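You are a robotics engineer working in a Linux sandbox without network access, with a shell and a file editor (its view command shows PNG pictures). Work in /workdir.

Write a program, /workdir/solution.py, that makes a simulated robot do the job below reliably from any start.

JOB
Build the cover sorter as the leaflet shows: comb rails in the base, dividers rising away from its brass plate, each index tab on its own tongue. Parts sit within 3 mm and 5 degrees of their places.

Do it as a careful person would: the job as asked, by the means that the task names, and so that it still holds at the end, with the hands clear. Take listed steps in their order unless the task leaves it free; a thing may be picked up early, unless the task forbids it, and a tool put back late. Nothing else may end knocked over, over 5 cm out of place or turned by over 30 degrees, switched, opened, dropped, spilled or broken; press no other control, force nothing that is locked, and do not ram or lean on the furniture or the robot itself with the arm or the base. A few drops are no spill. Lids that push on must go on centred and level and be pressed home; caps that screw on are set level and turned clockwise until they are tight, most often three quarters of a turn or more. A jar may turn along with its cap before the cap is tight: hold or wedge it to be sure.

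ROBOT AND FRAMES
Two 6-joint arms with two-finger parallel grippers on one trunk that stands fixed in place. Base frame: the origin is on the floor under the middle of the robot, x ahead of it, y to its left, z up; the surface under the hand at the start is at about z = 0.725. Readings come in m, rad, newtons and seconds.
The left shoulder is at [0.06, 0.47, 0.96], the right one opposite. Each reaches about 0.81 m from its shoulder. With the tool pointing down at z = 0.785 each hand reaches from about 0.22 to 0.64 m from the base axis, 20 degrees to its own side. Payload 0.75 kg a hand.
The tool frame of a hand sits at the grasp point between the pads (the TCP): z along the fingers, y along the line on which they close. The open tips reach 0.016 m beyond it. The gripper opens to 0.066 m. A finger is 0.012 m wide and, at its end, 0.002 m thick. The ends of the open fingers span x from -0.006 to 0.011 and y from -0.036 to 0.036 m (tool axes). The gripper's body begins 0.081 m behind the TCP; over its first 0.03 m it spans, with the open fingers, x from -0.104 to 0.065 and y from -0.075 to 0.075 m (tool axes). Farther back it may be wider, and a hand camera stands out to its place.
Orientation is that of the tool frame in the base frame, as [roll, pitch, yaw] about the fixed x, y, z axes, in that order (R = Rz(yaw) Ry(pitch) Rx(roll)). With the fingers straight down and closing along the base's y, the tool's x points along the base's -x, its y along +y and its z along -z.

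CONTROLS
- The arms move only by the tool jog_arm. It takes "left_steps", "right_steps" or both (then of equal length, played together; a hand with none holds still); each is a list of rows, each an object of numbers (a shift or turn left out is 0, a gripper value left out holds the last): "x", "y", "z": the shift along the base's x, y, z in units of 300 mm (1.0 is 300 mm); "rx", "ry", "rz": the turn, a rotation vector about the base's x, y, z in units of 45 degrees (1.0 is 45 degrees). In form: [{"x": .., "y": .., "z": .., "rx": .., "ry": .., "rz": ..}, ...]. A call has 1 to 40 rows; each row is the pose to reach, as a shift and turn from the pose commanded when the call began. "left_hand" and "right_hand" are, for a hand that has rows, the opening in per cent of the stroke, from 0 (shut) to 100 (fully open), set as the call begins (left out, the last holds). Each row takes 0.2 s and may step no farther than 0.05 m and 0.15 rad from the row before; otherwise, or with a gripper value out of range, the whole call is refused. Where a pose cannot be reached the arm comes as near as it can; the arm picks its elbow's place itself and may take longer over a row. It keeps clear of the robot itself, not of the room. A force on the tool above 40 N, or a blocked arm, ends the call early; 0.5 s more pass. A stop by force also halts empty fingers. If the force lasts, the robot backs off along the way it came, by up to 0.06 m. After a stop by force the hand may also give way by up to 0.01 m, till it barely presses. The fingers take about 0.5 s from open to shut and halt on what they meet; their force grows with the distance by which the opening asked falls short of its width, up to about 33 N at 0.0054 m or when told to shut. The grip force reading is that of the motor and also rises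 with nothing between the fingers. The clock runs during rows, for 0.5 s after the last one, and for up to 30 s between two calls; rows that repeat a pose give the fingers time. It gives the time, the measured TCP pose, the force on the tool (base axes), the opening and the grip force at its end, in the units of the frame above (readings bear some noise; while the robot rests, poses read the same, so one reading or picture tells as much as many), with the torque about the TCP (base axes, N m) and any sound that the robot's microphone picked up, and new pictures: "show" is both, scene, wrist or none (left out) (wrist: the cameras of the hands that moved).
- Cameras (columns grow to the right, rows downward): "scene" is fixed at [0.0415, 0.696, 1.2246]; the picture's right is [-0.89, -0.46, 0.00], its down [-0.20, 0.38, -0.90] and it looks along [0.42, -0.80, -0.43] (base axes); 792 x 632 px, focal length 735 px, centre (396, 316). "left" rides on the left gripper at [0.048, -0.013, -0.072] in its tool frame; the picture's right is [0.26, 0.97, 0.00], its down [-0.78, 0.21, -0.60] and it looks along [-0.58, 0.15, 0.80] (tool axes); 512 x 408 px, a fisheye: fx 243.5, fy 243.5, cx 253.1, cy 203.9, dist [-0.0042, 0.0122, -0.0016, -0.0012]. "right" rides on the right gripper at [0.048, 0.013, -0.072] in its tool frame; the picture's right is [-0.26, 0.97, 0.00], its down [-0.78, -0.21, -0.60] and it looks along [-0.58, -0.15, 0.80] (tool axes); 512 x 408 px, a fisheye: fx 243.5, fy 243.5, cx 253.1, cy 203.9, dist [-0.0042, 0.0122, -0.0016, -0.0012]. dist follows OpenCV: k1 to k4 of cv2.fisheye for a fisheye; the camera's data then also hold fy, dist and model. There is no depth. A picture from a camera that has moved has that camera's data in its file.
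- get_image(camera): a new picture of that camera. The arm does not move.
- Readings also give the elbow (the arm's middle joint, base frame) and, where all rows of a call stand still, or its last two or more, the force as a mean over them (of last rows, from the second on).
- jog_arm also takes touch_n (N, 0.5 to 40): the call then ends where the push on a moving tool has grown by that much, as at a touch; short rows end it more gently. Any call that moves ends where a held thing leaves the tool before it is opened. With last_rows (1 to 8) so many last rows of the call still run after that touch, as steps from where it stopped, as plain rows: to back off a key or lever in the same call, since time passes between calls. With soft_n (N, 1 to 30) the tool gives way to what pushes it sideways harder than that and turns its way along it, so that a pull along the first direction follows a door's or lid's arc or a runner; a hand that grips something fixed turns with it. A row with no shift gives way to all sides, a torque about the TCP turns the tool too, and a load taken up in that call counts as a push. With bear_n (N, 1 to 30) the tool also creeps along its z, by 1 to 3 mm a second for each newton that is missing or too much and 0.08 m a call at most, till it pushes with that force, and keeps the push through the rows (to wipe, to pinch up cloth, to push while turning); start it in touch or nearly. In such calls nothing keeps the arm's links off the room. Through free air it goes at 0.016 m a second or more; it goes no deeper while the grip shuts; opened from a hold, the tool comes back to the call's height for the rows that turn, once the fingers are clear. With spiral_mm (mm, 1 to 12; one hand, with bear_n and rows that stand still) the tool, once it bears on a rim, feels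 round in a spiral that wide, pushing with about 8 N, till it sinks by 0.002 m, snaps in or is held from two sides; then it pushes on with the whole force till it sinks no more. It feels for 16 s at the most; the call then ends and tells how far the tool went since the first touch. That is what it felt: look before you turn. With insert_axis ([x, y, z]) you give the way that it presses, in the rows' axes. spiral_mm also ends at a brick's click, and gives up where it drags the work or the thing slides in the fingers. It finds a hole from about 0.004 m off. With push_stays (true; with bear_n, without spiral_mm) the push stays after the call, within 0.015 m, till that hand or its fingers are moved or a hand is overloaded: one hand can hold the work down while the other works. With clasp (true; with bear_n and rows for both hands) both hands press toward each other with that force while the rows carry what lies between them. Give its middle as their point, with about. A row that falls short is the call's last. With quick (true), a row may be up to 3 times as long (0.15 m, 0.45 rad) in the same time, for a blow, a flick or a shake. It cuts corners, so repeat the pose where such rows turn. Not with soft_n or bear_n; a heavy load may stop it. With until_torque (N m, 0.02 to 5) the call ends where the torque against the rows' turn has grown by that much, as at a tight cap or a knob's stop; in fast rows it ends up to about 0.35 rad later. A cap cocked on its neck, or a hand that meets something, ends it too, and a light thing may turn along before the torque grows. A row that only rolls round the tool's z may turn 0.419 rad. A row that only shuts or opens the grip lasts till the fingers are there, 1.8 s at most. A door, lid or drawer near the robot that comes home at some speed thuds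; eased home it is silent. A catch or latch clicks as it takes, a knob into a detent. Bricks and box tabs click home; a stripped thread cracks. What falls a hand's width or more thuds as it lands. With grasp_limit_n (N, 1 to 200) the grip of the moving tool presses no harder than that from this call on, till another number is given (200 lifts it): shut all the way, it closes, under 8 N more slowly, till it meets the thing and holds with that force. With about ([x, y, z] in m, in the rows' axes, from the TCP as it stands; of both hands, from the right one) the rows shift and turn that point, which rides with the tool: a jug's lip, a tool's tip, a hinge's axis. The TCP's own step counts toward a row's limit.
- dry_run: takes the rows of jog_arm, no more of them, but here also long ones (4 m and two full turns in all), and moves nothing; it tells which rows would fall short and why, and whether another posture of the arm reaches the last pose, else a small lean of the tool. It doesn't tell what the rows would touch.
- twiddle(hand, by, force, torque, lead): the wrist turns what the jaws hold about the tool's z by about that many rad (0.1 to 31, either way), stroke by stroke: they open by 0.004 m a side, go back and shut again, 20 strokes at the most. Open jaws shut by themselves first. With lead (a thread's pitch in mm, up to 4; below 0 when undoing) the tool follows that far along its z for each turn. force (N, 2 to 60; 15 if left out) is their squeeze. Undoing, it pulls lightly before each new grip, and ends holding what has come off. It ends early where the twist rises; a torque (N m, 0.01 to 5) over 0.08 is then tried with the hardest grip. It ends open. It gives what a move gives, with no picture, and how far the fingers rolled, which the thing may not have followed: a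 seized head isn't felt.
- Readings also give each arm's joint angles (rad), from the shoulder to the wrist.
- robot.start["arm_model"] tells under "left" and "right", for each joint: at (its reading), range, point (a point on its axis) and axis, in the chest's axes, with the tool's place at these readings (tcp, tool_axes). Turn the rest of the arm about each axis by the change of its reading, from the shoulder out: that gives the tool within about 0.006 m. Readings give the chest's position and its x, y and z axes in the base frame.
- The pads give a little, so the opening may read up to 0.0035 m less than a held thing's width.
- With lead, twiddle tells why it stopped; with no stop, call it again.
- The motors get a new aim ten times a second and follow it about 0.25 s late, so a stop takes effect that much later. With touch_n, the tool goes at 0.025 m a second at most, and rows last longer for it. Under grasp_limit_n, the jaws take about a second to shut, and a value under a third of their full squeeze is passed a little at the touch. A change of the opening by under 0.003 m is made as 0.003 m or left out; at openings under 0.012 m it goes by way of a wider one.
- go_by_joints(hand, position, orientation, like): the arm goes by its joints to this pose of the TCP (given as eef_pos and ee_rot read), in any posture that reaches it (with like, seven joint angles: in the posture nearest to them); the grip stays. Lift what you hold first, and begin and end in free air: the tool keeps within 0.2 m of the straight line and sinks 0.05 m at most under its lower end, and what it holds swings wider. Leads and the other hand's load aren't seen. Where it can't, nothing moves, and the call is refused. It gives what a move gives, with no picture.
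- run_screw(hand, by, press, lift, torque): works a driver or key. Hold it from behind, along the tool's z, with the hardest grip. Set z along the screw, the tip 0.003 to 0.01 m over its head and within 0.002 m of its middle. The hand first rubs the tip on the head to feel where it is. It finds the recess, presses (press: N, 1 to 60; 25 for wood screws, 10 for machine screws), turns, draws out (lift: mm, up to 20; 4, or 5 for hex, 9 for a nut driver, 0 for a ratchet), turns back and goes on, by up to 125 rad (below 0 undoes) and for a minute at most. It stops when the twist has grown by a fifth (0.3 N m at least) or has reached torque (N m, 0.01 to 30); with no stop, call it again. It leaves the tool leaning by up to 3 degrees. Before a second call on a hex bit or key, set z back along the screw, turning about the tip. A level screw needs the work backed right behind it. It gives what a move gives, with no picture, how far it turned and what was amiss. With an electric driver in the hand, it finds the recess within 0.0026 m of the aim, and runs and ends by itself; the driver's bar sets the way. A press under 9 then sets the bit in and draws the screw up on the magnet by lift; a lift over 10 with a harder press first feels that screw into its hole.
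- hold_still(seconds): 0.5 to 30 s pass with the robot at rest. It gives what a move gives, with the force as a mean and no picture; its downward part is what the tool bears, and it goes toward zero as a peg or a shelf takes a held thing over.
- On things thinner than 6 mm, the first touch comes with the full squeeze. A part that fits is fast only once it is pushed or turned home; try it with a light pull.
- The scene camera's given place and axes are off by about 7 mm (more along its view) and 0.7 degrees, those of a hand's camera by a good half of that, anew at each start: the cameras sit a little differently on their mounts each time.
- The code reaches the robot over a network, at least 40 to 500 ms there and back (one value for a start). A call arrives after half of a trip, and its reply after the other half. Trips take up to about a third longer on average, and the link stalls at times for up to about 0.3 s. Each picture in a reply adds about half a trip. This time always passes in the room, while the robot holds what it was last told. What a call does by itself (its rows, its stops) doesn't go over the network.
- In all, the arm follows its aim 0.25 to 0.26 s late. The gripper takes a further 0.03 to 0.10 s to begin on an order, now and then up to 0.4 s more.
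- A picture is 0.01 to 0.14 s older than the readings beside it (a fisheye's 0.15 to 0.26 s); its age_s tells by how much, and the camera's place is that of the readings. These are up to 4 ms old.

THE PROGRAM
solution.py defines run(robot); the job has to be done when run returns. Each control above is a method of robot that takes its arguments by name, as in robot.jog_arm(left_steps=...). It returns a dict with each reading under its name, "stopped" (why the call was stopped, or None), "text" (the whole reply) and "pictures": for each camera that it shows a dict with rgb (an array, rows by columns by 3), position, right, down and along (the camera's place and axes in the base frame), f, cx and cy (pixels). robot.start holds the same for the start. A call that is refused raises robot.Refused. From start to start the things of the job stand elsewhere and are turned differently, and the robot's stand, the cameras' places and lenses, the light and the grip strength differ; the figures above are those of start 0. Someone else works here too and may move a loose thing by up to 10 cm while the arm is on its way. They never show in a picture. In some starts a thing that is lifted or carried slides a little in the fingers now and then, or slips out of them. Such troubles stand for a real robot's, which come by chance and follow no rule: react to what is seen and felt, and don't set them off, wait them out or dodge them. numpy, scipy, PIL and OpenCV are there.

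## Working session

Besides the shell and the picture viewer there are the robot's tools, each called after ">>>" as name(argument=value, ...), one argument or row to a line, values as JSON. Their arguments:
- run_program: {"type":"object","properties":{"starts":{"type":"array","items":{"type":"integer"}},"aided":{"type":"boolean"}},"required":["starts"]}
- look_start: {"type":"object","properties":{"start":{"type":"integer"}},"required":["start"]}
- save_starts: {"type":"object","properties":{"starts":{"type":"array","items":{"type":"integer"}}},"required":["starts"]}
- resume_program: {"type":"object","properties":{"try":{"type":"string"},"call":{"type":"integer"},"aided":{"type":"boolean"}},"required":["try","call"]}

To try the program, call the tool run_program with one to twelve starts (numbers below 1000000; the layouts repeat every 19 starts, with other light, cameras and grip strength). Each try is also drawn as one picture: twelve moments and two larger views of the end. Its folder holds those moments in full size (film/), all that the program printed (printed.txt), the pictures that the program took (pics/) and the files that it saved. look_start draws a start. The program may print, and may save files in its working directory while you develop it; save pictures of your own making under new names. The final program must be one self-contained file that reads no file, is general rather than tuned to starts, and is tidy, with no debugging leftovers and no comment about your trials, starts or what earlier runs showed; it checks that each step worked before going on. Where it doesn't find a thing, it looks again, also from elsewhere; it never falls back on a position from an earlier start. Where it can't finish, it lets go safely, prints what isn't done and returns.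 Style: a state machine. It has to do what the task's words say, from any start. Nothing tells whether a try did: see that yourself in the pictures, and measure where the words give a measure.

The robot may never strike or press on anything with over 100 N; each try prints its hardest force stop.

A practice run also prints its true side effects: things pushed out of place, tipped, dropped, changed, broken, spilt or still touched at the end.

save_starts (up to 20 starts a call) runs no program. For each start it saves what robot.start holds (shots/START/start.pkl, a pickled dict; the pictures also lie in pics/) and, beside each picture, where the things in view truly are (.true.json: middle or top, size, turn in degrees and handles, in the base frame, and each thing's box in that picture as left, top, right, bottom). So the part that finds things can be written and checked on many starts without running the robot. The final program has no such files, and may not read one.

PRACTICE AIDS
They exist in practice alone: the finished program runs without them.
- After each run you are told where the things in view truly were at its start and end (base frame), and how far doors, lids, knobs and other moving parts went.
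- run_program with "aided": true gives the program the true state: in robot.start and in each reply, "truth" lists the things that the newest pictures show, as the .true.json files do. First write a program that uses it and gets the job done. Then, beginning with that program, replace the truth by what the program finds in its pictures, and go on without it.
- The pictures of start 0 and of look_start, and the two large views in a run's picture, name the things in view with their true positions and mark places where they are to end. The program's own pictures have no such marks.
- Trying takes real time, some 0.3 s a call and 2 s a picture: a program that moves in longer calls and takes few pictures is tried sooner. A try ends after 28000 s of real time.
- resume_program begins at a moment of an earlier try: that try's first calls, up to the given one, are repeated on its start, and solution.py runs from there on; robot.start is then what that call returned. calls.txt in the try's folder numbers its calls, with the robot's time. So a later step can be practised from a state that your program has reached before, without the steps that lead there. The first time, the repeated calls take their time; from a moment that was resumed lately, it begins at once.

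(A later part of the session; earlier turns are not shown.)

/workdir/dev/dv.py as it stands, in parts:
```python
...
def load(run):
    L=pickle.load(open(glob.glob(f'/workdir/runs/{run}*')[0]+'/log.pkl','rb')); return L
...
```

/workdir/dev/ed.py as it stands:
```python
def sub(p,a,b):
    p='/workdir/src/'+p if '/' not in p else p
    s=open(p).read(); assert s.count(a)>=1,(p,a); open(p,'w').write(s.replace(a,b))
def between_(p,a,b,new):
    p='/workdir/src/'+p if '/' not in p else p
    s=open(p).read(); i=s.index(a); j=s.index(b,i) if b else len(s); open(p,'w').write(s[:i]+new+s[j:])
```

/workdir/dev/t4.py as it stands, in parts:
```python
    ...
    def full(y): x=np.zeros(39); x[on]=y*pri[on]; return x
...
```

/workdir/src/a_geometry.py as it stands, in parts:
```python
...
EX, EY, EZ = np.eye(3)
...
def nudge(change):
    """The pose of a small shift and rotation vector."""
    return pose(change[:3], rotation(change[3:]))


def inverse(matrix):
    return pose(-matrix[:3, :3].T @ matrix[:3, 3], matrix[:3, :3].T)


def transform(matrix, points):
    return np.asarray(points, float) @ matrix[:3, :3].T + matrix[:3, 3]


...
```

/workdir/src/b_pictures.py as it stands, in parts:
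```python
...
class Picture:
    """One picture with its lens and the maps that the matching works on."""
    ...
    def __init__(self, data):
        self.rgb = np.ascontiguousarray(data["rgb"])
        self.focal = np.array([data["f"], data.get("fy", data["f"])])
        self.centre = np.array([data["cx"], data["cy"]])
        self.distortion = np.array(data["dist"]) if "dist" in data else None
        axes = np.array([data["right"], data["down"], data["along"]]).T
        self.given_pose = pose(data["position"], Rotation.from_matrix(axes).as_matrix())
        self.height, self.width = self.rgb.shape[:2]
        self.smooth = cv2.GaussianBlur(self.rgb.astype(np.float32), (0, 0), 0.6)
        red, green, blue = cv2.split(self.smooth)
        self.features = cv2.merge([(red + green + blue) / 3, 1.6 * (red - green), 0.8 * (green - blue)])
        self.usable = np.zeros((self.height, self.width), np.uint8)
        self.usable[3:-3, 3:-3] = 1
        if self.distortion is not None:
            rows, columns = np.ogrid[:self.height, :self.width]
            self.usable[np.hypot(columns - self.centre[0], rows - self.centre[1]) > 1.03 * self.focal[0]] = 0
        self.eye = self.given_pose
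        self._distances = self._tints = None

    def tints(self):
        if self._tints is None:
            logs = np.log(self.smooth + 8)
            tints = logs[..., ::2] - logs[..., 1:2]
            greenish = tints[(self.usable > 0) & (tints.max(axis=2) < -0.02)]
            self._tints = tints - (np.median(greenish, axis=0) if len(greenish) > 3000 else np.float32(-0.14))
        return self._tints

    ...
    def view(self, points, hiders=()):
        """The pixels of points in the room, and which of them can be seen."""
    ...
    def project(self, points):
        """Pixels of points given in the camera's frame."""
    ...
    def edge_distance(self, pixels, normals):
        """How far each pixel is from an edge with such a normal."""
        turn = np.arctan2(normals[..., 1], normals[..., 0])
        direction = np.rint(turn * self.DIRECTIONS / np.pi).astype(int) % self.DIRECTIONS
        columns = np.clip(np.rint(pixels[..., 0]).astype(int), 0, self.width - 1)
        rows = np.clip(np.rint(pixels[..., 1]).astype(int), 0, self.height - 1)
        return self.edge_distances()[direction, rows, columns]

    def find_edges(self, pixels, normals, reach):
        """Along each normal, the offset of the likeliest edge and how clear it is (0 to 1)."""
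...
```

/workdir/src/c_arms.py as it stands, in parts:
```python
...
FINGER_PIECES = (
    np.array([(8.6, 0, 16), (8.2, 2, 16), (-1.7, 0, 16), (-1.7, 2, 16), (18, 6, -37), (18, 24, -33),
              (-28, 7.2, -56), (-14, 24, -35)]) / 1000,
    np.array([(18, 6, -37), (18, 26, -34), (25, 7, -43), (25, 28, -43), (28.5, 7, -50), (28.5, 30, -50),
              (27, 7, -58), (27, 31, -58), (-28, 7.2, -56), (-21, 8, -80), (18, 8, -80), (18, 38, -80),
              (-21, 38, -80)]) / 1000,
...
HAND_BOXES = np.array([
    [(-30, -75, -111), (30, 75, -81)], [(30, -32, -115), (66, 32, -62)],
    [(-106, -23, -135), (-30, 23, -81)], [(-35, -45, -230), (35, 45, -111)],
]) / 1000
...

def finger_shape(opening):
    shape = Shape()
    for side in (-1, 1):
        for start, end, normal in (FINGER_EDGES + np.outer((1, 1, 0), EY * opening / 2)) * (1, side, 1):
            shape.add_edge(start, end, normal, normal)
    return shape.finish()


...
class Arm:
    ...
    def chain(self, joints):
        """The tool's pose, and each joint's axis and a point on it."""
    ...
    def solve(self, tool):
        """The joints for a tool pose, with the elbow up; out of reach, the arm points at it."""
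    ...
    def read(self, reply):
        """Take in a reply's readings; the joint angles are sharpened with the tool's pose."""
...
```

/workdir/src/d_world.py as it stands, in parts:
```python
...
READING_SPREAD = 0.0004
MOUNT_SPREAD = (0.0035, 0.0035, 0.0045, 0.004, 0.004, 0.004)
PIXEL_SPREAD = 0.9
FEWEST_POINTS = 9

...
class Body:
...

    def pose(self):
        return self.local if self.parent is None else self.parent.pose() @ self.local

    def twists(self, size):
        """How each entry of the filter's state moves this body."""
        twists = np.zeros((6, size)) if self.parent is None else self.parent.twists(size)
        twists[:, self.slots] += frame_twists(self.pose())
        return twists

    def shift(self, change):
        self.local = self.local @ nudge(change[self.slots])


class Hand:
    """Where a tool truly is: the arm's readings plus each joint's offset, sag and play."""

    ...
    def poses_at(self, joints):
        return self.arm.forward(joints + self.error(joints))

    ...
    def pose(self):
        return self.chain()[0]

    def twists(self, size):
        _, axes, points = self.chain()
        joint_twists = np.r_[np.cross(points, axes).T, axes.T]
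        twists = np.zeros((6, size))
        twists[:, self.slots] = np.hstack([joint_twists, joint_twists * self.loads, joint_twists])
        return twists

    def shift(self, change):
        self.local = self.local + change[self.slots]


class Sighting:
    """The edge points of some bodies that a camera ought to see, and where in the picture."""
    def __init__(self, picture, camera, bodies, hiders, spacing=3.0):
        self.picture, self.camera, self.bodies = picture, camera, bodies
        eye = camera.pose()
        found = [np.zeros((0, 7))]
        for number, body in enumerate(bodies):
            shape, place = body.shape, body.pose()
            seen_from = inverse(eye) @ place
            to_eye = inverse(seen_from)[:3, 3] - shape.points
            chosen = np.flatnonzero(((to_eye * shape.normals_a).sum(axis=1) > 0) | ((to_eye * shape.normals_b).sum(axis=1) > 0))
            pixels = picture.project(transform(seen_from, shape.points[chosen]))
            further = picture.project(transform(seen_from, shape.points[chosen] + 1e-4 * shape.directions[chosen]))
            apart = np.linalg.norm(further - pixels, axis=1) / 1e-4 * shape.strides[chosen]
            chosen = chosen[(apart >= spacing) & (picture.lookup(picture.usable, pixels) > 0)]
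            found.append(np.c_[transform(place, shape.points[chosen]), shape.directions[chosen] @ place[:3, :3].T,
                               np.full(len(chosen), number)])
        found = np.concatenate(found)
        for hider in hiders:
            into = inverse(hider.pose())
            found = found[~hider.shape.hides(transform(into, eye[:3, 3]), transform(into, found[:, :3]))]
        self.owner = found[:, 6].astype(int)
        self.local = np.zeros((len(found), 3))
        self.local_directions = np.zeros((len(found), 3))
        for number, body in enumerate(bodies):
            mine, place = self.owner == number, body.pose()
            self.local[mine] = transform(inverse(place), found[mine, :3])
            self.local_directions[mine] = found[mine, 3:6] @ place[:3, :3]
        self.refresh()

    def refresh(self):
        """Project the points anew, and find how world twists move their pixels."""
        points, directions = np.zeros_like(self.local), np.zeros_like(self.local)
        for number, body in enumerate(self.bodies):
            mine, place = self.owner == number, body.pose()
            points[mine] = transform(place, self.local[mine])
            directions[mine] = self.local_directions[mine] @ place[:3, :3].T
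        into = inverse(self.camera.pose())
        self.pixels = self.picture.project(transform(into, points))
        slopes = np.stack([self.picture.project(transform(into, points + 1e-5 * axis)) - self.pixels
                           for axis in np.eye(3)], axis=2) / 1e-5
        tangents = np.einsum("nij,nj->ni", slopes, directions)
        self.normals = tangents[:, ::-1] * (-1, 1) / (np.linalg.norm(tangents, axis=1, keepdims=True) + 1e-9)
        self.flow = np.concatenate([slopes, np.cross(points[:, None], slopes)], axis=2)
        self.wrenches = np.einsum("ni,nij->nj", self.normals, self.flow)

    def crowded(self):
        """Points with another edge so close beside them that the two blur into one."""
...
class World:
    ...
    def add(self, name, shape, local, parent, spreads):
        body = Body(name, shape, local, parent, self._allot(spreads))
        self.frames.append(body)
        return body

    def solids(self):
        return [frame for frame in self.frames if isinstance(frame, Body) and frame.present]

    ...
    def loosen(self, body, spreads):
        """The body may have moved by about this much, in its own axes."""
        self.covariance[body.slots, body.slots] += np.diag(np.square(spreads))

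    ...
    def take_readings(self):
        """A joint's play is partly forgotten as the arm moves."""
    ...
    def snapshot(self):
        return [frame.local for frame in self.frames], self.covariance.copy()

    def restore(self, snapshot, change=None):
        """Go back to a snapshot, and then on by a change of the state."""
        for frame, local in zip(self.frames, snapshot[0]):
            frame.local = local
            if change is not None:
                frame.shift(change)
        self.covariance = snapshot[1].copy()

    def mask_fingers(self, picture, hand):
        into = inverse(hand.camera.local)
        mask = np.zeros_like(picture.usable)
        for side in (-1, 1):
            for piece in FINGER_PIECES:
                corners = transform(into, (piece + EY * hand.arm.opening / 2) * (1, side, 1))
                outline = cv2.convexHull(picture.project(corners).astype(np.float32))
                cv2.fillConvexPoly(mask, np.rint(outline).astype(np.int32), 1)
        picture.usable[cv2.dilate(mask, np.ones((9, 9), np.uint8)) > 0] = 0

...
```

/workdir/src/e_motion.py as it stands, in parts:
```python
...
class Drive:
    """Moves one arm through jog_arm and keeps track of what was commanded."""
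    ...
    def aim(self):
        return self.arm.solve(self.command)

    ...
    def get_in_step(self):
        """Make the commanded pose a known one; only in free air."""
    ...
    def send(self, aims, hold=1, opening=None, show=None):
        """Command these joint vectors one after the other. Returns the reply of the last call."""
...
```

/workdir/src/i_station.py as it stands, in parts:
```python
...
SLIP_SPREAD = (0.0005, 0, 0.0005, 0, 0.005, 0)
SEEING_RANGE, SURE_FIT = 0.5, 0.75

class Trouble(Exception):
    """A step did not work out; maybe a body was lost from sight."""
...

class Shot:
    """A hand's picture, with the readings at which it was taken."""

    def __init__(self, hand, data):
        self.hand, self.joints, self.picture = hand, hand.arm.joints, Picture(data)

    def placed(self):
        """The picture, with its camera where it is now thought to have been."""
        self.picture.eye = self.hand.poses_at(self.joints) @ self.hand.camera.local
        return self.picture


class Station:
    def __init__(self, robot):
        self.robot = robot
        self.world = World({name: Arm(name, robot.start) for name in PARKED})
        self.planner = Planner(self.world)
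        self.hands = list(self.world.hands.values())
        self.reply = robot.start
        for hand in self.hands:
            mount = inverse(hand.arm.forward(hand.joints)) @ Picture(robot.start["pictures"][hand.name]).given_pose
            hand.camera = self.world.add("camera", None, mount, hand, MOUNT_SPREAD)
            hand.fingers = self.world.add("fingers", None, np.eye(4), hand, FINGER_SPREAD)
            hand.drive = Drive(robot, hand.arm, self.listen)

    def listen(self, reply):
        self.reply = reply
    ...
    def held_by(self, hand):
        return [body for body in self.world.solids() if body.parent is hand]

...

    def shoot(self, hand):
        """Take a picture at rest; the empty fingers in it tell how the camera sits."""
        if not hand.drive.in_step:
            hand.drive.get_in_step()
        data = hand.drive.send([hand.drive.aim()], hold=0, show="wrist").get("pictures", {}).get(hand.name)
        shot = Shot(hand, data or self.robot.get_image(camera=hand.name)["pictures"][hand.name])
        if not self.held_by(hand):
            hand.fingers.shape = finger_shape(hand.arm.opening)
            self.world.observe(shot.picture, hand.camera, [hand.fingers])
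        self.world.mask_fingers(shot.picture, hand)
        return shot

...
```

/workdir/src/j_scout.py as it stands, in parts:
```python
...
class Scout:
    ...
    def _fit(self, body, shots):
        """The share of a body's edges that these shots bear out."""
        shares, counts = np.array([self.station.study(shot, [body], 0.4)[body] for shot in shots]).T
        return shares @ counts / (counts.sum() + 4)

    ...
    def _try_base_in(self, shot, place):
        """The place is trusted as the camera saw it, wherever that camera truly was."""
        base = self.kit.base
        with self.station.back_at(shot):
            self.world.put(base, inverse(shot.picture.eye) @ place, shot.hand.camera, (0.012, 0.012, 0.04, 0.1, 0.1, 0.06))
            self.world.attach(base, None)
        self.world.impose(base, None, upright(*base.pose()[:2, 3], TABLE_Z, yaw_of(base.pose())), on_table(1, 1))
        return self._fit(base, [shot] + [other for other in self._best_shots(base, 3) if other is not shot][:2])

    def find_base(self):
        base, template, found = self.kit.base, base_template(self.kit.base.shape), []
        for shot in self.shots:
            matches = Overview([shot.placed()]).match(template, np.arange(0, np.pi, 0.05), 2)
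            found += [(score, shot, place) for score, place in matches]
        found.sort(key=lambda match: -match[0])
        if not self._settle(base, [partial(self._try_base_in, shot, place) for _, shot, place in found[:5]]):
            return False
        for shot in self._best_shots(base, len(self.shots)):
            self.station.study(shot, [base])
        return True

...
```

View /tmp/a.png

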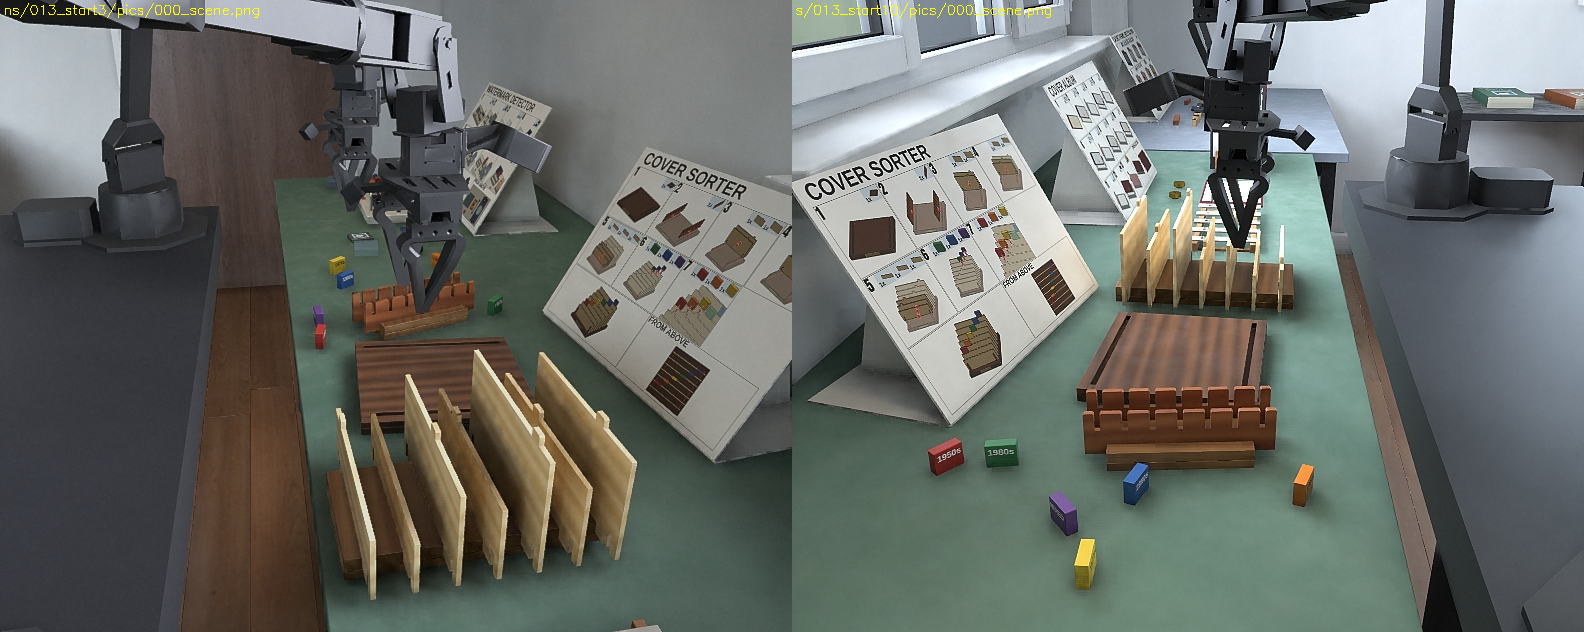

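```bash
cd /workdir && tail -n 42 runs/013_start10/trace.txt | cut -c1-150; echo; tail -n 36 runs/013_start1/trace.txt | cut -c1-150
```

```text
284 442    look ->  [3.7 1.5 33.9 31.5] yaw -0.1 sd [3.5 0.4 1.0 2.2 20.9 4.6]
285 444    bring  [1.0 -0.0 23.0] got [4.4 1.2 33.7 31.5] rot [7.7 -12.8 0.6]
286 445    bring  [1.0 -0.0 23.0] got [5.4 1.7 34.1 31.0] rot [10.9 -17.5 2.2]
287 447    bring  [1.0 -0.0 23.0] got [5.4 1.0 34.2 31.4] rot [7.6 -15.7 1.1]
288 448    bring  [1.0 -0.0 23.0] got [5.4 0.6 33.9 31.2] rot [6.1 -15.3 0.6]
289 450    bring  [1.0 -0.0 23.0] got [5.9 1.7 33.9 30.8] rot [9.7 -17.4 1.0]
290 451    bring  [1.0 -0.0 23.0] got [5.9 1.0 34.0 30.8] rot [9.0 -18.3 0.2]
291 452    steady [1.0 -0.0 30.0] got [2.2 -0.7 33.1 32.3] rot [1.7 -4.8 -2.9]
292 454    steady [1.0 -0.0 26.0] got [3.5 3.2 32.8 31.3] rot [12.3 -8.7 3.6]
293 455    bring  [0.0 -0.0 24.0] got [4.6 2.2 33.4 31.0] rot [9.3 -13.5 2.9]
294 456       fit base:95/91 railR:96/109 drack:100/19 rail:30/123 d1:76/21 d5:82/17 d7:68/130 yellow:95/22 green:61/10 blue:25/27 purple:81/32
294 456       fit d7:68/131
294 456       fit d7:72/146
294 456    look ->  [4.8 1.4 33.4 31.8] yaw 1.3 sd [3.4 0.4 0.9 2.2 19.9 4.4]
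295 458    bring  [-1.5 -0.0 23.0] got [6.5 1.2 34.1 30.8] rot [13.7 -18.5 -1.4]
296 459    bring  [-1.5 -0.0 23.0] got [4.0 -2.4 34.1 31.2] rot [6.5 -16.2 -6.6]
297 461    bring  [-1.5 -0.0 23.0] got [4.8 -0.3 33.9 31.2] rot [7.2 -15.9 -3.4]
298 462    bring  [-1.5 -0.0 23.0] got [5.4 0.1 34.1 31.0] rot [8.1 -17.9 -2.6]
299 464    bring  [-1.5 -0.0 23.0] got [5.9 -0.1 34.1 30.8] rot [6.0 -18.7 -1.2]
300 465    bring  [-1.5 -0.0 23.0] got [6.4 0.3 34.2 30.2] rot [9.9 -22.4 -2.2]
301 466    steady [-1.5 -0.0 30.2] got [3.3 -0.6 33.1 31.6] rot [2.3 -8.5 -4.0]
302 468    steady [-1.5 -0.0 26.2] got [3.1 1.2 33.1 31.6] rot [6.7 -8.8 -2.4]
303 469    bring  [-0.0 -0.0 24.0] got [5.2 1.6 33.6 30.8] rot [9.4 -15.5 -1.0]
304 470       fit base:98/89 railR:96/108 drack:95/20 rail:89/124 d1:84/20 d5:82/17 d7:68/131 yellow:90/22 green:75/11 blue:25/27 purple:87/32
304 470       fit d7:68/132
304 470       fit d7:75/151
304 470    look ->  [-4.5 2.2 22.1 20.2] yaw -0.1 sd [1.8 0.5 1.1 3.0 15.6 3.7]
305 472    bring  [1.5 0.0 23.0] got [1.1 0.2 22.0 22.6] rot [-1.5 3.1 -2.2]
306 473    bring  [1.5 0.0 23.0] got [1.5 -0.9 22.3 22.3] rot [-0.6 0.0 -0.0]
307 474    bring  [1.5 0.0 23.0] got [2.6 -1.9 25.0 25.2] rot [-0.5 1.0 -5.5]
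308 475    bring  [1.5 0.0 23.0] got [0.9 -1.6 19.7 19.3] rot [-7.8 -2.6 5.4]
309 476    bring  [1.5 0.0 23.0] got [0.4 -1.4 19.8 20.7] rot [-3.9 5.2 -0.3]
310 477    bring  [1.5 0.0 23.0] got [1.8 -2.0 21.0 21.1] rot [-5.4 0.8 -0.7]
311 478    steady [1.5 0.0 17.0] got [0.6 1.2 17.6 17.3] rot [2.9 -1.6 0.3]
312 479    steady [1.5 0.0 13.0] got [0.8 1.8 16.5 15.8] rot [3.9 -3.9 1.1]
313 481    steady [0.0 -0.0 12.5] got [-2.1 1.3 12.5 13.2] rot [-0.6 3.7 1.1]
314 482    steady [0.0 -0.0 8.5] got [-1.5 2.9 11.6 11.6] rot [5.9 0.1 -1.6]
315 484    steady [0.0 -0.0 4.5] got [1.3 3.7 12.2 10.1] rot [11.6 -11.8 -1.6]
316 484       fit base:93/85 railR:87/103 drack:88/9 rail:20/116 d1:88/18 d7:36/149 yellow:91/23 green:78/14 blue:29/27 purple:90/32
316 484       fit d7:71/147
316 484       fit d7:75/143
316 484    look ->  [10.0 3.3 19.1 3.2] yaw -0.8 sd [1.7 0.5 1.0 2.9 14.1 3.4]

268 553       fit base:46/13 drack:91/59 d1:55/41 d2:48/22 d3:97/85 d4:96/167 d7:96/57 green:96/15
268 553 LIFT -> CARRY tool off [-0.0 0.1 -0.1] [-7.6 8.1 0.5] w 4.1
270 561       fit base:95/46 railR:94/17 d4:85/160 d5:100/129 d6:98/115 d7:98/94 green:75/16 blue:86/15
270 561 CARRY -> SEAT tool off [-0.7 0.1 -0.1] [-6.5 13.1 0.7] w 4.1
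271 564    bring  [0.0 -0.0 48.0] got [-1.3 -0.4 46.0 46.9] rot [-5.5 5.2 4.7]
272 565    bring  [0.0 -0.0 48.0] got [0.2 -1.9 46.1 45.9] rot [-6.3 -0.9 -3.1]
273 566    bring  [0.0 -0.0 48.0] got [-0.5 0.3 48.1 47.9] rot [2.8 -1.2 -1.5]
274 567       fit base:94/39 railR:94/18 d4:86/160 d5:97/123 d6:98/104 d7:98/83 blue:86/15
274 567    look ->  [-1.3 1.0 48.6 48.7] yaw -1.4 sd [0.6 0.2 0.5 1.9 4.2 1.3]
275 569    bring  [0.0 0.0 43.0] got [-1.1 0.9 43.1 43.6] rot [4.3 3.2 1.6]
276 570    bring  [0.0 0.0 43.0] got [0.6 -1.2 41.7 41.0] rot [-3.7 -4.1 1.5]
277 572    bring  [0.0 0.0 43.0] got [-1.0 1.8 45.9 46.3] rot [3.3 2.1 -0.1]
278 573    bring  [0.0 0.0 43.0] got [-0.4 0.4 42.0 42.2] rot [0.0 1.2 1.2]
279 574    bring  [0.0 0.0 43.0] got [1.4 -0.3 42.4 41.8] rot [-1.8 -3.6 1.1]
280 576    bring  [0.0 0.0 43.0] got [-0.8 0.8 45.8 46.3] rot [1.5 3.3 0.0]
281 577    steady [0.0 0.0 41.8] got [0.1 0.6 41.5 41.5] rot [2.5 0.2 0.5]
282 579    steady [0.0 0.0 37.8] got [1.3 -2.5 34.5 33.3] rot [-8.4 -6.8 0.4]
283 580    steady [0.0 0.0 33.8] got [-0.5 -2.3 33.7 33.8] rot [-6.0 0.6 -6.1]
284 582    steady [0.0 0.0 33.0] got [-0.5 1.2 32.4 33.0] rot [2.5 3.5 0.2]
285 583    steady [0.0 0.0 28.4] got [0.9 1.0 27.3 27.1] rot [4.7 -1.4 0.0]
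286 585    steady [0.0 0.0 24.4] got [0.8 -1.4 22.9 22.2] rot [-4.8 -3.9 0.1]
287 586    steady [0.0 0.0 24.0] got [-1.4 0.2 22.4 23.1] rot [0.7 3.5 -0.1]
288 587       fit base:98/34 railR:95/21 d4:97/160 d5:93/79 d6:93/82 d7:100/49 blue:91/15
288 587    look ->  [-1.6 0.9 22.8 23.5] yaw 0.6 sd [0.5 0.2 0.4 1.7 4.0 1.5]
289 589    bring  [0.0 -0.0 23.0] got [-1.0 1.2 23.2 23.2] rot [2.1 0.1 1.5]
290 590    bring  [0.0 -0.0 23.0] got [0.4 -1.2 22.0 21.6] rot [-2.5 -2.2 -3.1]
291 591    bring  [0.0 -0.0 23.0] got [-0.9 -0.2 21.6 22.0] rot [1.1 2.3 -2.9]
292 593    bring  [0.0 -0.0 23.0] got [-0.7 -0.4 23.3 23.7] rot [0.2 1.9 -3.6]
293 594    bring  [0.0 -0.0 23.0] got [0.3 0.3 24.2 24.0] rot [2.3 -1.3 -3.2]
294 596    steady [0.0 -0.0 20.2] got [0.4 -1.2 17.8 18.0] rot [-1.4 0.8 -0.5]
295 597    steady [0.0 -0.0 16.2] got [0.4 -0.9 17.6 17.4] rot [-3.3 -0.8 -0.4]
296 599    steady [0.0 -0.0 13.0] got [-1.8 0.0 13.9 14.0] rot [2.4 1.0 1.4]
297 601    steady [0.0 -0.0 9.9] got [-4.0 0.5 10.4 11.6] rot [6.5 7.1 4.2]
298 603    steady [0.0 -0.0 5.9] got [-4.5 0.2 9.6 11.0] rot [6.2 8.0 4.6]
299 604       fit base:100/31 railR:95/24 d4:75/169 d5:95/92 d6:94/56 d7:100/35 blue:93/15
299 604    look ->  [-4.8 0.1 12.2 12.1] yaw 4.1 sd [0.6 0.1 0.4 1.7 5.1 1.6]
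```

```bash
cd /workdir && for s in 1 3 4 9 10 11; do echo "== $s"; grep -E "LIFT ->|CARRY ->" runs/013_start$s/trace.txt | sed -E 's/.*(LIFT|CARRY) -> [A-Z]+ tool off/\1/' | awk '{gsub(/[\[\]]/,""); if (($2>1.5||$2<-1.5)||($4>1.5||$4<-1.5)||($6>20||$6<-20)) print}' | head -12; done; python - <<'EOF'
import pickle
L=pickle.load(open('/workdir/runs/013_start10/log.pkl','rb'))
for n,(a,k,r) in enumerate(L):
    if n in(294,):
        print(r['text'][:600]); print([t for t in r['truth'] if 'divider' in t['name']][:2] if isinstance(r['truth'],list) else str(r['truth'])[:900])
EOF
```

```text
== 1
CARRY 1.8 0.1 -0.6 3.7 -10.2 -1.4 w 4.1
LIFT -1.8 0.1 -0.3 -0.4 5.6 -1.1 w 4.1
== 3
LIFT 1.6 -0.2 0.2 -0.7 2.1 0.7 w 5.3
CARRY 0.8 0.6 -5.2 3.7 -11.1 -1.8 w 4.2
CARRY -1.8 0.7 24.9 -13.6 -1.3 1.0 w 4.2
== 4
LIFT 1.8 0.1 -0.7 9.0 7.1 -2.7 w 5.1
CARRY 1.7 0.2 -0.7 10.3 10.3 -3.1 w 5.1
CARRY 0.5 -0.7 3.5 -6.7 -5.0 -2.1 w 3.8
LIFT 1.6 -0.1 -0.2 0.6 -1.8 -0.4 w 11.2
CARRY 1.6 -0.1 -0.3 1.0 -4.0 -0.6 w 10.9
LIFT 0.2 -0.5 1.7 -0.8 2.9 -0.9 w 11.2
CARRY -0.0 -0.5 1.8 -0.9 4.1 -0.5 w 11.2
LIFT -0.0 0.0 0.4 -1.1 24.6 0.0 w 11.2
CARRY 0.0 0.0 0.3 -1.3 25.6 -0.0 w 11.2
CARRY 0.9 0.0 -3.8 0.5 -17.2 0.2 w 10.9
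LIFT -0.1 -0.0 -1.0 -0.7 24.0 -0.7 w 10.9
CARRY 1.3 0.1 -2.7 -0.8 -20.5 -0.0 w 10.9
== 9
CARRY 1.3 -0.2 -4.6 -0.1 -13.9 0.0 w 11.1
LIFT 2.4 -0.8 -4.9 -12.3 30.8 -2.4 w 4.1
CARRY 2.8 -0.7 -5.9 -11.3 30.9 -1.4 w 4.1
== 10
== 11
LIFT -1.8 0.0 0.4 3.9 -2.2 1.0 w 4.0
CARRY -1.8 0.1 0.2 2.7 0.9 0.6 w 4.0
LIFT 1.2 -0.0 -0.3 -0.9 -39.6 -0.0 w 31.0
CARRY -0.4 0.1 3.3 7.5 -31.8 2.4 w 31.0
LIFT 0.7 -0.0 -1.9 2.3 -2.5 -0.1 w 31.0
LIFT -0.1 0.2 1.3 0.4 20.6 2.2 w 11.2
LIFT 2.0 -0.3 -1.2 -0.7 -39.4 -1.1 w 11.2
CARRY 1.9 -0.3 -1.2 -1.2 -41.7 -1.1 w 11.2
clock: 455.9
left_eef_pos: [0.2845, 0.3756, 1.0307]
left_ee_rot: [-3.093, -0.023, -3.082]
left_wrist_force: [-0.2, -1.1, -0.1]
left_mean force: [0.06, 0.11, 0.06]
left_torque: [-0.02, -0.04, 0.03]
left_grip_width: 0.0141
left_grip_force: 0.1
left_joint angles: [0.354, -0.375, 0.0, 2.049, 0.054, 1.471, 0.407]
left_elbow: [0.0092, 0.4887, 1.2611]
right_eef_pos: [0.3789, 0.0289, 0.8815]
right_ee_rot: [3.135, -0.379, 0.206]
right_wrist_force: [0.8, -1.1, 15.1]
right_mean force: [0.34, -0.02, 15.71]
right_torque: [-0.4, 0.1, -0.19]
right_grip_width: 0.0044
right_grip_force: 32.9
right_joint angles:
[{'name': 'plywood divider', 'centre': [0.33, -0.326, 0.763], 'size': [0.204, 0.005, 0.056], 'yaw': -91.0, 'tilt': 0, 'foot_top_z': [0.735, 0.791]}, {'name': 'plywood divider', 'centre': [0.292, -0.325, 0.773], 'size': [0.204, 0.005, 0.077], 'yaw': -91.0, 'tilt': 0, 'foot_top_z': [0.735, 0.812]}]
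```

```bash
cd /workdir && cat > dev/slips.py <<'EOF'
# per hold: truth centre of the held thing in the (read) tool frame at each picture; prints jumps
import pickle,sys,glob,numpy as np
from scipy.spatial.transform import Rotation as Ro
for d in sys.argv[2:]:
    L=pickle.load(open(d+'/log.pkl','rb')); last={}; out=[]; holds=0
    for n,(a,k,r) in enumerate(L):
        if 'refused' in r: continue
        for h in('left','right'):
            if r[h+'_grip_force']<15 or r[h+'_grip_width']<0.002:
                if h in last and r[h+'_grip_width']<0.002: out.append(f'{n} {h} EMPTY t={r["clock"]:.0f}')
                last.pop(h,None); continue
            if not r.get('pictures') or not r.get('truth'): continue
            p=np.array(r[h+'_eef_pos']); R=Ro.from_euler('xyz',r[h+'_ee_rot']).as_matrix()
            w=r[h+'_grip_width']; kind='divider' if w<0.0047 else 'rail' if w<0.007 else 'tab' if (w<0.0122 or w>0.025) else None
            if kind is None: continue
            c=[t for t in r['truth'] if kind in t['name'] and 'rack' not in t['name']]
            if not c: continue
            t=min(c,key=lambda t:abs(((np.array(t['centre'])-p)@R)[1])*3+np.linalg.norm(np.array(t['centre'])-p))
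            v=(np.array(t['centre'])-p)@R*1000
            if np.linalg.norm(v)>120: continue
            if h not in last: holds+=1
            elif abs(v-last[h])[[0,2]].max()>float(sys.argv[1]): out.append(f'{n} {h} {t["name"]} d={np.round(v-last[h],1)} tilt {t["tilt"]} t={r["clock"]:.0f}')
            last[h]=v
    print(d,'holds',holds); print('\n'.join('   '+o for o in out))
EOF
python dev/slips.py 2.6 runs/013_start*
```

```text
runs/013_start1 holds 7
   72 right comb rail d=[-5.6 -3.   0.8] tilt 1 t=190
runs/013_start10 holds 3
   74 left comb rail d=[-0.8 -4.   4.8] tilt 0 t=168
   316 right plywood divider d=[ 5.4  0.7 -0.2] tilt 7 t=484
runs/013_start11 holds 15
   63 left comb rail d=[-3.7 -4.1  0.5] tilt 1 t=143
   95 left comb rail d=[-4.4 -2.9  1.3] tilt 1 t=194
   132 right plywood divider d=[ 9.3  3.5 -1.8] tilt 1 t=266
   163 right plywood divider d=[-6.4 -1.6  3.9] tilt 0 t=317
   208 right plywood divider d=[-7.1  0.2  4.3] tilt 0 t=383
   254 right plywood divider d=[5.3 0.5 2.9] tilt 0 t=459
   300 right plywood divider d=[ 5.9  3.  -0.3] tilt 0 t=542
   344 right plywood divider d=[ 5.7  1.9 -1.3] tilt 1 t=626
   385 right plywood divider d=[ 4.2  5.2 -4.6] tilt 0 t=704
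   430 left green index tab d=[-4.7 -2.7  1.8] tilt 2 t=778
   457 left blue index tab d=[-7.9 -3.7 -0.1] tilt 1 t=828
   483 left purple index tab d=[-7.1 -4.4  1.4] tilt 1 t=875
   570 left yellow index tab d=[-5.   2.6 -1.1] tilt 0 t=1021
runs/013_start3 holds 5
   137 right plywood divider d=[-5.5  5.5  0.8] tilt 0 t=327
   225 left plywood divider d=[12.1  6.2 -1. ] tilt 0 t=484
   291 left plywood divider d=[-0.2  0.8 -2.6] tilt 1 t=583
   301 left plywood divider d=[ 1.5 -1.4 -2.8] tilt 2 t=599
   311 left plywood divider d=[-1.6  0.3 -6.3] tilt 2 t=614
runs/013_start4 holds 19
   171 right plywood divider d=[-5.3  2.  -1.6] tilt 0 t=370
   214 right plywood divider d=[-3.5  3.1 -2.1] tilt 1 t=442
   287 right plywood divider d=[ 3.7 -3.2 -1.8] tilt 1 t=577
   325 right plywood divider d=[-5.3  2.8 -0.6] tilt 0 t=648
   438 left green index tab d=[-6.8 -5.   0.6] tilt 0 t=866
   491 left blue index tab d=[-3.8  5.2 -5.9] tilt 1 t=992
   547 left purple index tab d=[-3.3 -0.9  3.9] tilt 0 t=1108
   611 left red index tab d=[-7.2 -2.  -0.4] tilt 0 t=1234
   640 left orange index tab d=[6.8 2.2 6. ] tilt 6 t=1292
   676 left yellow index tab d=[-3.2  2.5 -1.1] tilt 3 t=1360
runs/013_start9 holds 4
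   34 left yellow index tab d=[ 1.  -0.3  6.4] tilt 1 t=103
```

```bash
cd /workdir && cp -r src /tmp/src_013 && cat > /tmp/e1.py <<'EOF'
exec(open('/workdir/dev/ed.py').read())
between_('d_world.py','    def mask_fingers(self',None,'''    def _sight(self, views, bodies):
        sightings = [Sighting(picture, camera, bodies, self.solids()) for picture, camera in views]
        return [sighting for sighting in sightings if len(sighting.pixels) >= FEWEST_POINTS]

    def _search(self, sightings):
        """The change of the state, within what is unknown, that lays the edges of one rigid piece on the pictures'."""
        moved_by = np.vstack([self.twists(sighting.bodies[0]) - self.twists(sighting.camera) for sighting in sightings])
        values, vectors = np.linalg.eigh(moved_by @ self.covariance @ moved_by.T)
        spreads = np.sqrt(np.maximum(values, 1e-16))
        picks = [self.random.permutation(len(sighting.pixels))[:130] for sighting in sightings]
        flows = [sighting.flow[some] @ root
                 for sighting, some, root in zip(sightings, picks, np.split(vectors * spreads, len(sightings)))]
        stacked = np.concatenate(flows)
        _, sizes, directions = np.linalg.svd(stacked.reshape(-1, len(values)) / np.sqrt(len(stacked)), full_matrices=False)
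        sizes, directions = sizes[:6], directions[:6]
        if sizes[0] < 0.6:
            return np.zeros(len(self.covariance))
        guesses = np.r_[np.zeros((1, 6)), 1.3 * self.random.standard_normal((int(min(3000, 60 + 25 * sizes[0] ** 2)), 6))]
        blur = max(1.0, sizes[0] / 4)
        while True:
            distance = np.hstack([
                sighting.picture.edge_distance(sighting.pixels[some] + np.tensordot(guesses @ directions, flow, (1, 2)),
                                               sighting.normals[some]) for sighting, some, flow in zip(sightings, picks, flows)])
            score = np.exp(-0.5 * (distance / blur) ** 2).mean(axis=1) - 0.006 * (guesses ** 2).sum(axis=1)
            guesses = guesses[np.argsort(-score)[:max(6, len(guesses) // 25)]]
            if blur < 0.8:
                break
            steps = self.random.standard_normal((len(guesses) * 20, 6)) * np.minimum(0.7, 0.7 * blur / sizes)
            guesses = np.r_[guesses, np.repeat(guesses, 20, axis=0) + steps]
            blur *= 0.75
        return self.covariance @ moved_by.T @ (vectors / spreads) @ (guesses[0] @ directions)

    def _refine(self, sightings, prior, change, reaches):
        """Gauss-Newton on the edges, from a change of the prior. Returns the final change; the world is left there."""
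        trust = np.concatenate([np.where(sighting.crowded(), 0.1, 1.0) / sighting.picture.spread ** 2 for sighting in sightings])
        prior_information = np.linalg.inv(prior[1])
        for reach in reaches:
            self.restore(prior, change)
            offset, clarity, jacobian = (np.concatenate(column) for column in
                                         zip(*[sighting.measure(reach, len(change)) for sighting in sightings]))
            step = np.zeros(len(change))
            for scale in (0.6 * reach, 0.4 * reach):
                weight = trust * clarity / (1 + ((offset - jacobian @ step) / scale) ** 2) ** 2
                information = prior_information + jacobian.T @ (weight[:, None] * jacobian)
                step = np.linalg.solve(information, jacobian.T @ (weight * offset) - prior_information @ change)
            change = change + step
        self.restore(prior, change)
        covariance = np.linalg.inv(information)
        self.covariance = (covariance + covariance.T) / 2
        agreement = (np.abs(offset - jacobian @ step) < 1.0) * np.minimum(1, 2 * clarity)
        for sighting, part in zip(sightings, np.split(agreement, np.cumsum([len(sighting.pixels) for sighting in sightings]))):
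            sighting.agreement = part
        return change

    def _fit(self, views, piece):
        """Fit some bodies as one piece. Returns the change of the state and the sightings."""
        prior, change = self.snapshot(), np.zeros(len(self.covariance))
        sightings = self._sight(views, piece)
        if sightings:
            change = self._search(sightings)
            self.restore(prior, change)
            sightings = self._sight(views, piece)
        return self._refine(sightings, prior, change, (3, 2, 2)) if sightings else change, sightings

    def _likeliest_fit(self, views, piece, frame, spreads):
        """Fit a piece as it stands and as if a frame had moved; that is believed only on clear evidence."""
        prior, best = self.snapshot(), None
        for scale in (0, 1, 2.5)[:1 if spreads is None else 3]:
            self.restore(prior)
            slack = scale * np.array(spreads or np.zeros(6))
            self.loosen(frame, slack)
            change, sightings = self._fit(views, piece)
            evidence = sum((sighting.agreement - 0.4).sum() for sighting in sightings)
            doubt = 5 + 0.04 * min(400, sum(len(sighting.pixels) for sighting in sightings))
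            if best is None or evidence > best[0] + doubt:
                best = (evidence, change, sightings, slack, self.snapshot())
        self.restore(best[-1])
        return best[1:4]

    def observe(self, views, bodies, doubts=None, least=0.5):
        """Fit the bodies, one after the other and then together, to some pictures, and learn from that.

        A view is a picture and its camera; doubts tell how far some frames may have moved unnoticed.
        Returns for each body the share of its edges that were found in the best view, and the number of points there.
        """
        for hand in self.hands.values():
            play = slice(hand.slots.stop - 6, hand.slots.stop)
            self.covariance[play, play] += np.eye(6) * READING_SPREAD ** 2
        doubts, before, total = doubts or {}, self.snapshot(), np.zeros(len(self.covariance))
        pieces = {frame: [body for body in bodies if frame.shape is None or body.rides_on(frame)] for frame in doubts}
        order = sorted(set(bodies) | set(doubts), key=lambda frame: (
            0 if frame not in doubts else -1 if len(pieces[frame]) > 1 else 1, frame.slots.start))
        report, matched = {}, {picture: [] for picture, _ in views}
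        for frame in order:
            prior = self.snapshot()
            change, sightings, slack = self._likeliest_fit(views, pieces.get(frame, [frame]), frame, doubts.get(frame))
            fits = [(sighting.agreement.sum() / (len(sighting.pixels) + 3), len(sighting.pixels)) for sighting in sightings]
            report[frame] = max(fits, default=(0.0, 0))
            if report[frame][0] < least:
                self.restore(prior)
                continue
            total += change
            before[1][frame.slots, frame.slots] += np.diag(slack ** 2)
            for sighting, (share, _) in zip(sightings, fits):
                if share >= least and frame in bodies:
                    matched[sighting.picture].append(frame)
        sightings = [sighting for view in views for sighting in self._sight([view], matched[view[0]])]
        if sightings:
            self._refine(sightings, before, total, (2, 2))
        return report
''')
sub('d_world.py','''    def shift(self, change):
        self.local = self.local @ nudge(change[self.slots])
''','''    def shift(self, change):
        self.local = self.local @ nudge(change[self.slots])

    def rides_on(self, frame):
        return self is frame or isinstance(self.parent, Body) and self.parent.rides_on(frame)
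''')
sub('d_world.py','''        self.wrenches = np.einsum("ni,nij->nj", self.normals, self.flow)
''','''
    def measure(self, reach, size):
        """How far off each point's edge is found, how clear it is, and how the filter's state moves the point."""
        self.refresh()
        wrenches, eye = np.einsum("ni,nij->nj", self.normals, self.flow), self.camera.twists(size)
        jacobian = np.zeros((len(wrenches), size))
        for number, body in enumerate(self.bodies):
            jacobian[self.owner == number] = wrenches[self.owner == number] @ (body.twists(size) - eye)
        return *self.picture.find_edges(self.pixels, self.normals, reach), jacobian
''')
sub('d_world.py','''        self.local = np.zeros((len(found), 3))
''','''        self.agreement = np.zeros(len(found))
        self.local = np.zeros((len(found), 3))
''')
sub('d_world.py','PIXEL_SPREAD = 0.9\n','STAND_SPREAD = (0.005, 0.005, 0.009, 0.009, 0.009, 0.009)\n'.replace('STAND_SPREAD','TRIPOD_SPREAD'))
sub('b_pictures.py','''        self.eye = self.given_pose
''','''        self.spread = 1.5 if self.distortion is None else 0.9
        self.eye = self.given_pose
''')
sub('b_pictures.py','''    def tints(self):''','''    def blot(self, pieces, margin):
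        """Leave out what lies within a margin (pixels) of some convex pieces, given in the camera's frame."""
        covered = np.zeros_like(self.usable)
        for corners in pieces:
            if self.distortion is None:
                corners = np.maximum(corners, (-np.inf, -np.inf, 0.03))
            cv2.fillConvexPoly(covered, np.rint(cv2.convexHull(self.project(corners).astype(np.float32))).astype(np.int32), 1)
        self.usable[cv2.dilate(covered, np.ones((2 * margin + 1,) * 2, np.uint8)) > 0] = 0

    def tints(self):''')
sub('c_arms.py','''def finger_shape(opening):''','''def finger_pieces(opening):
    return [(piece + EY * opening / 2) * (1, side, 1) for side in (-1, 1) for piece in FINGER_PIECES]


def finger_shape(opening):''')
sub('d_world.py','''    def pose(self):
        return self.chain()[0]
''','''    def pose(self):
        return self.chain()[0]

    def pieces(self):
        """Convex pieces that cover the hand and its arm, in the room."""
        tool, _, points = self.chain()
        boxes = [np.array(list(product(*box.T))) for box in HAND_BOXES]
        cube = np.array(list(product((-0.04, 0.04), repeat=3)))
        return ([transform(tool, piece) for piece in finger_pieces(self.arm.opening) + boxes]
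                + [np.r_[a + cube, b + cube] for a, b in zip(points[1:3], points[2:4])])
''')
between_('i_station.py','class Shot:','class Station:','''class Shot:
    """A camera's picture; a hand's comes with the readings at which it was taken."""

    def __init__(self, camera, data):
        self.camera, self.hand, self.picture = camera, camera.parent, Picture(data)
        self.joints = self.hand and self.hand.arm.joints

    def placed(self):
        """The picture, with its camera where it is now thought to have been."""
        self.picture.eye = self.hand.poses_at(self.joints) @ self.camera.local if self.hand else self.camera.local
        return self.picture


''')
sub('i_station.py','''            hand.drive = Drive(robot, hand.arm, self.listen)
''','''            hand.drive = Drive(robot, hand.arm, self.listen)
        self.scene = self.world.add("camera", None, Picture(robot.start["pictures"]["scene"]).given_pose, None, TRIPOD_SPREAD)
''')
between_('i_station.py','    def shoot(self, hand):',None,'''    def _take(self, name, camera):
        data = (self.reply.get("pictures") or {}).get(name)
        return Shot(camera, data or self.robot.get_image(camera=name)["pictures"][name])

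    def shoot(self, hand, show="wrist"):
        """Take a picture at rest; the empty fingers in it tell how the camera sits."""
        if not hand.drive.in_step:
            hand.drive.get_in_step()
        hand.drive.send([hand.drive.aim()], hold=0, show=show)
        shot = self._take(hand.name, hand.camera)
        if not self.held_by(hand):
            hand.fingers.shape = finger_shape(hand.arm.opening)
            self.world.observe([(shot.picture, hand.camera)], [hand.fingers])
        shot.picture.blot([transform(inverse(hand.camera.local), piece) for piece in finger_pieces(hand.arm.opening)], 4)
        return shot

    def shoot_scene(self):
        shot = self._take("scene", self.scene)
        shot.picture.blot([transform(inverse(self.scene.local), piece) for hand in self.hands for piece in hand.pieces()], 4)
        self.world.loosen(self.scene, np.full(6, 1e-4))
        return shot

    @contextmanager
    def back_at(self, shot):
        """For a while, the world's arm stands as it did for a shot."""
        arm = (shot.hand or self.hands[0]).arm
        now, arm.joints = arm.joints, shot.joints if shot.hand else arm.joints
        self.world.take_readings()
        yield
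        arm.joints = now
        self.world.take_readings()

    def study(self, shots, bodies, doubts=None, least=0.5):
        """Learn where some bodies are from a shot, new or old, and maybe the scene camera's of that moment."""
        with self.back_at(shots[0]):
            return self.world.observe([(shot.picture, shot.camera) for shot in shots], bodies, doubts, least)

    def nearby(self, shot):
        eye = shot.placed().eye[:3, 3]
        return [body for body in self.world.solids() if np.linalg.norm(body.pose()[:3, 3] - eye) < SEEING_RANGE]

    def look(self, hand, needed=None):
        """Learn from new pictures; what is needed is also sought a little way off, and has to be seen."""
        shot = self.shoot(hand, "both")
        for body in self.held_by(hand):
            self.world.loosen(body, SLIP_SPREAD)
        needed = needed or {}
        report = self.study([shot, self.shoot_scene()], list({*self.nearby(shot), *needed}), needed)
        for body in needed:
            if report[body][0] < 0.5:
                raise Trouble(f"the {body.name} is not where it should be", body)
        return shot
''')
sub('i_station.py','SEEING_RANGE, SURE_FIT = 0.5, 0.75','SEEING_RANGE = 0.5')
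sub('j_scout.py','self.station.study(shot, [body], 0.4)[body]','self.station.study([shot], [body], least=0.4)[body]')
sub('j_scout.py','self.station.study(shot, [base])','self.station.study([shot], [base])')
sub('j_scout.py','shot.hand.camera,','shot.camera,')
EOF
python /tmp/e1.py; grep -n "sorted\|set(" src/d_world.py src/i_station.py
```

```text
src/d_world.py:351:        order = sorted(set(bodies) | set(doubts), key=lambda frame: (
```

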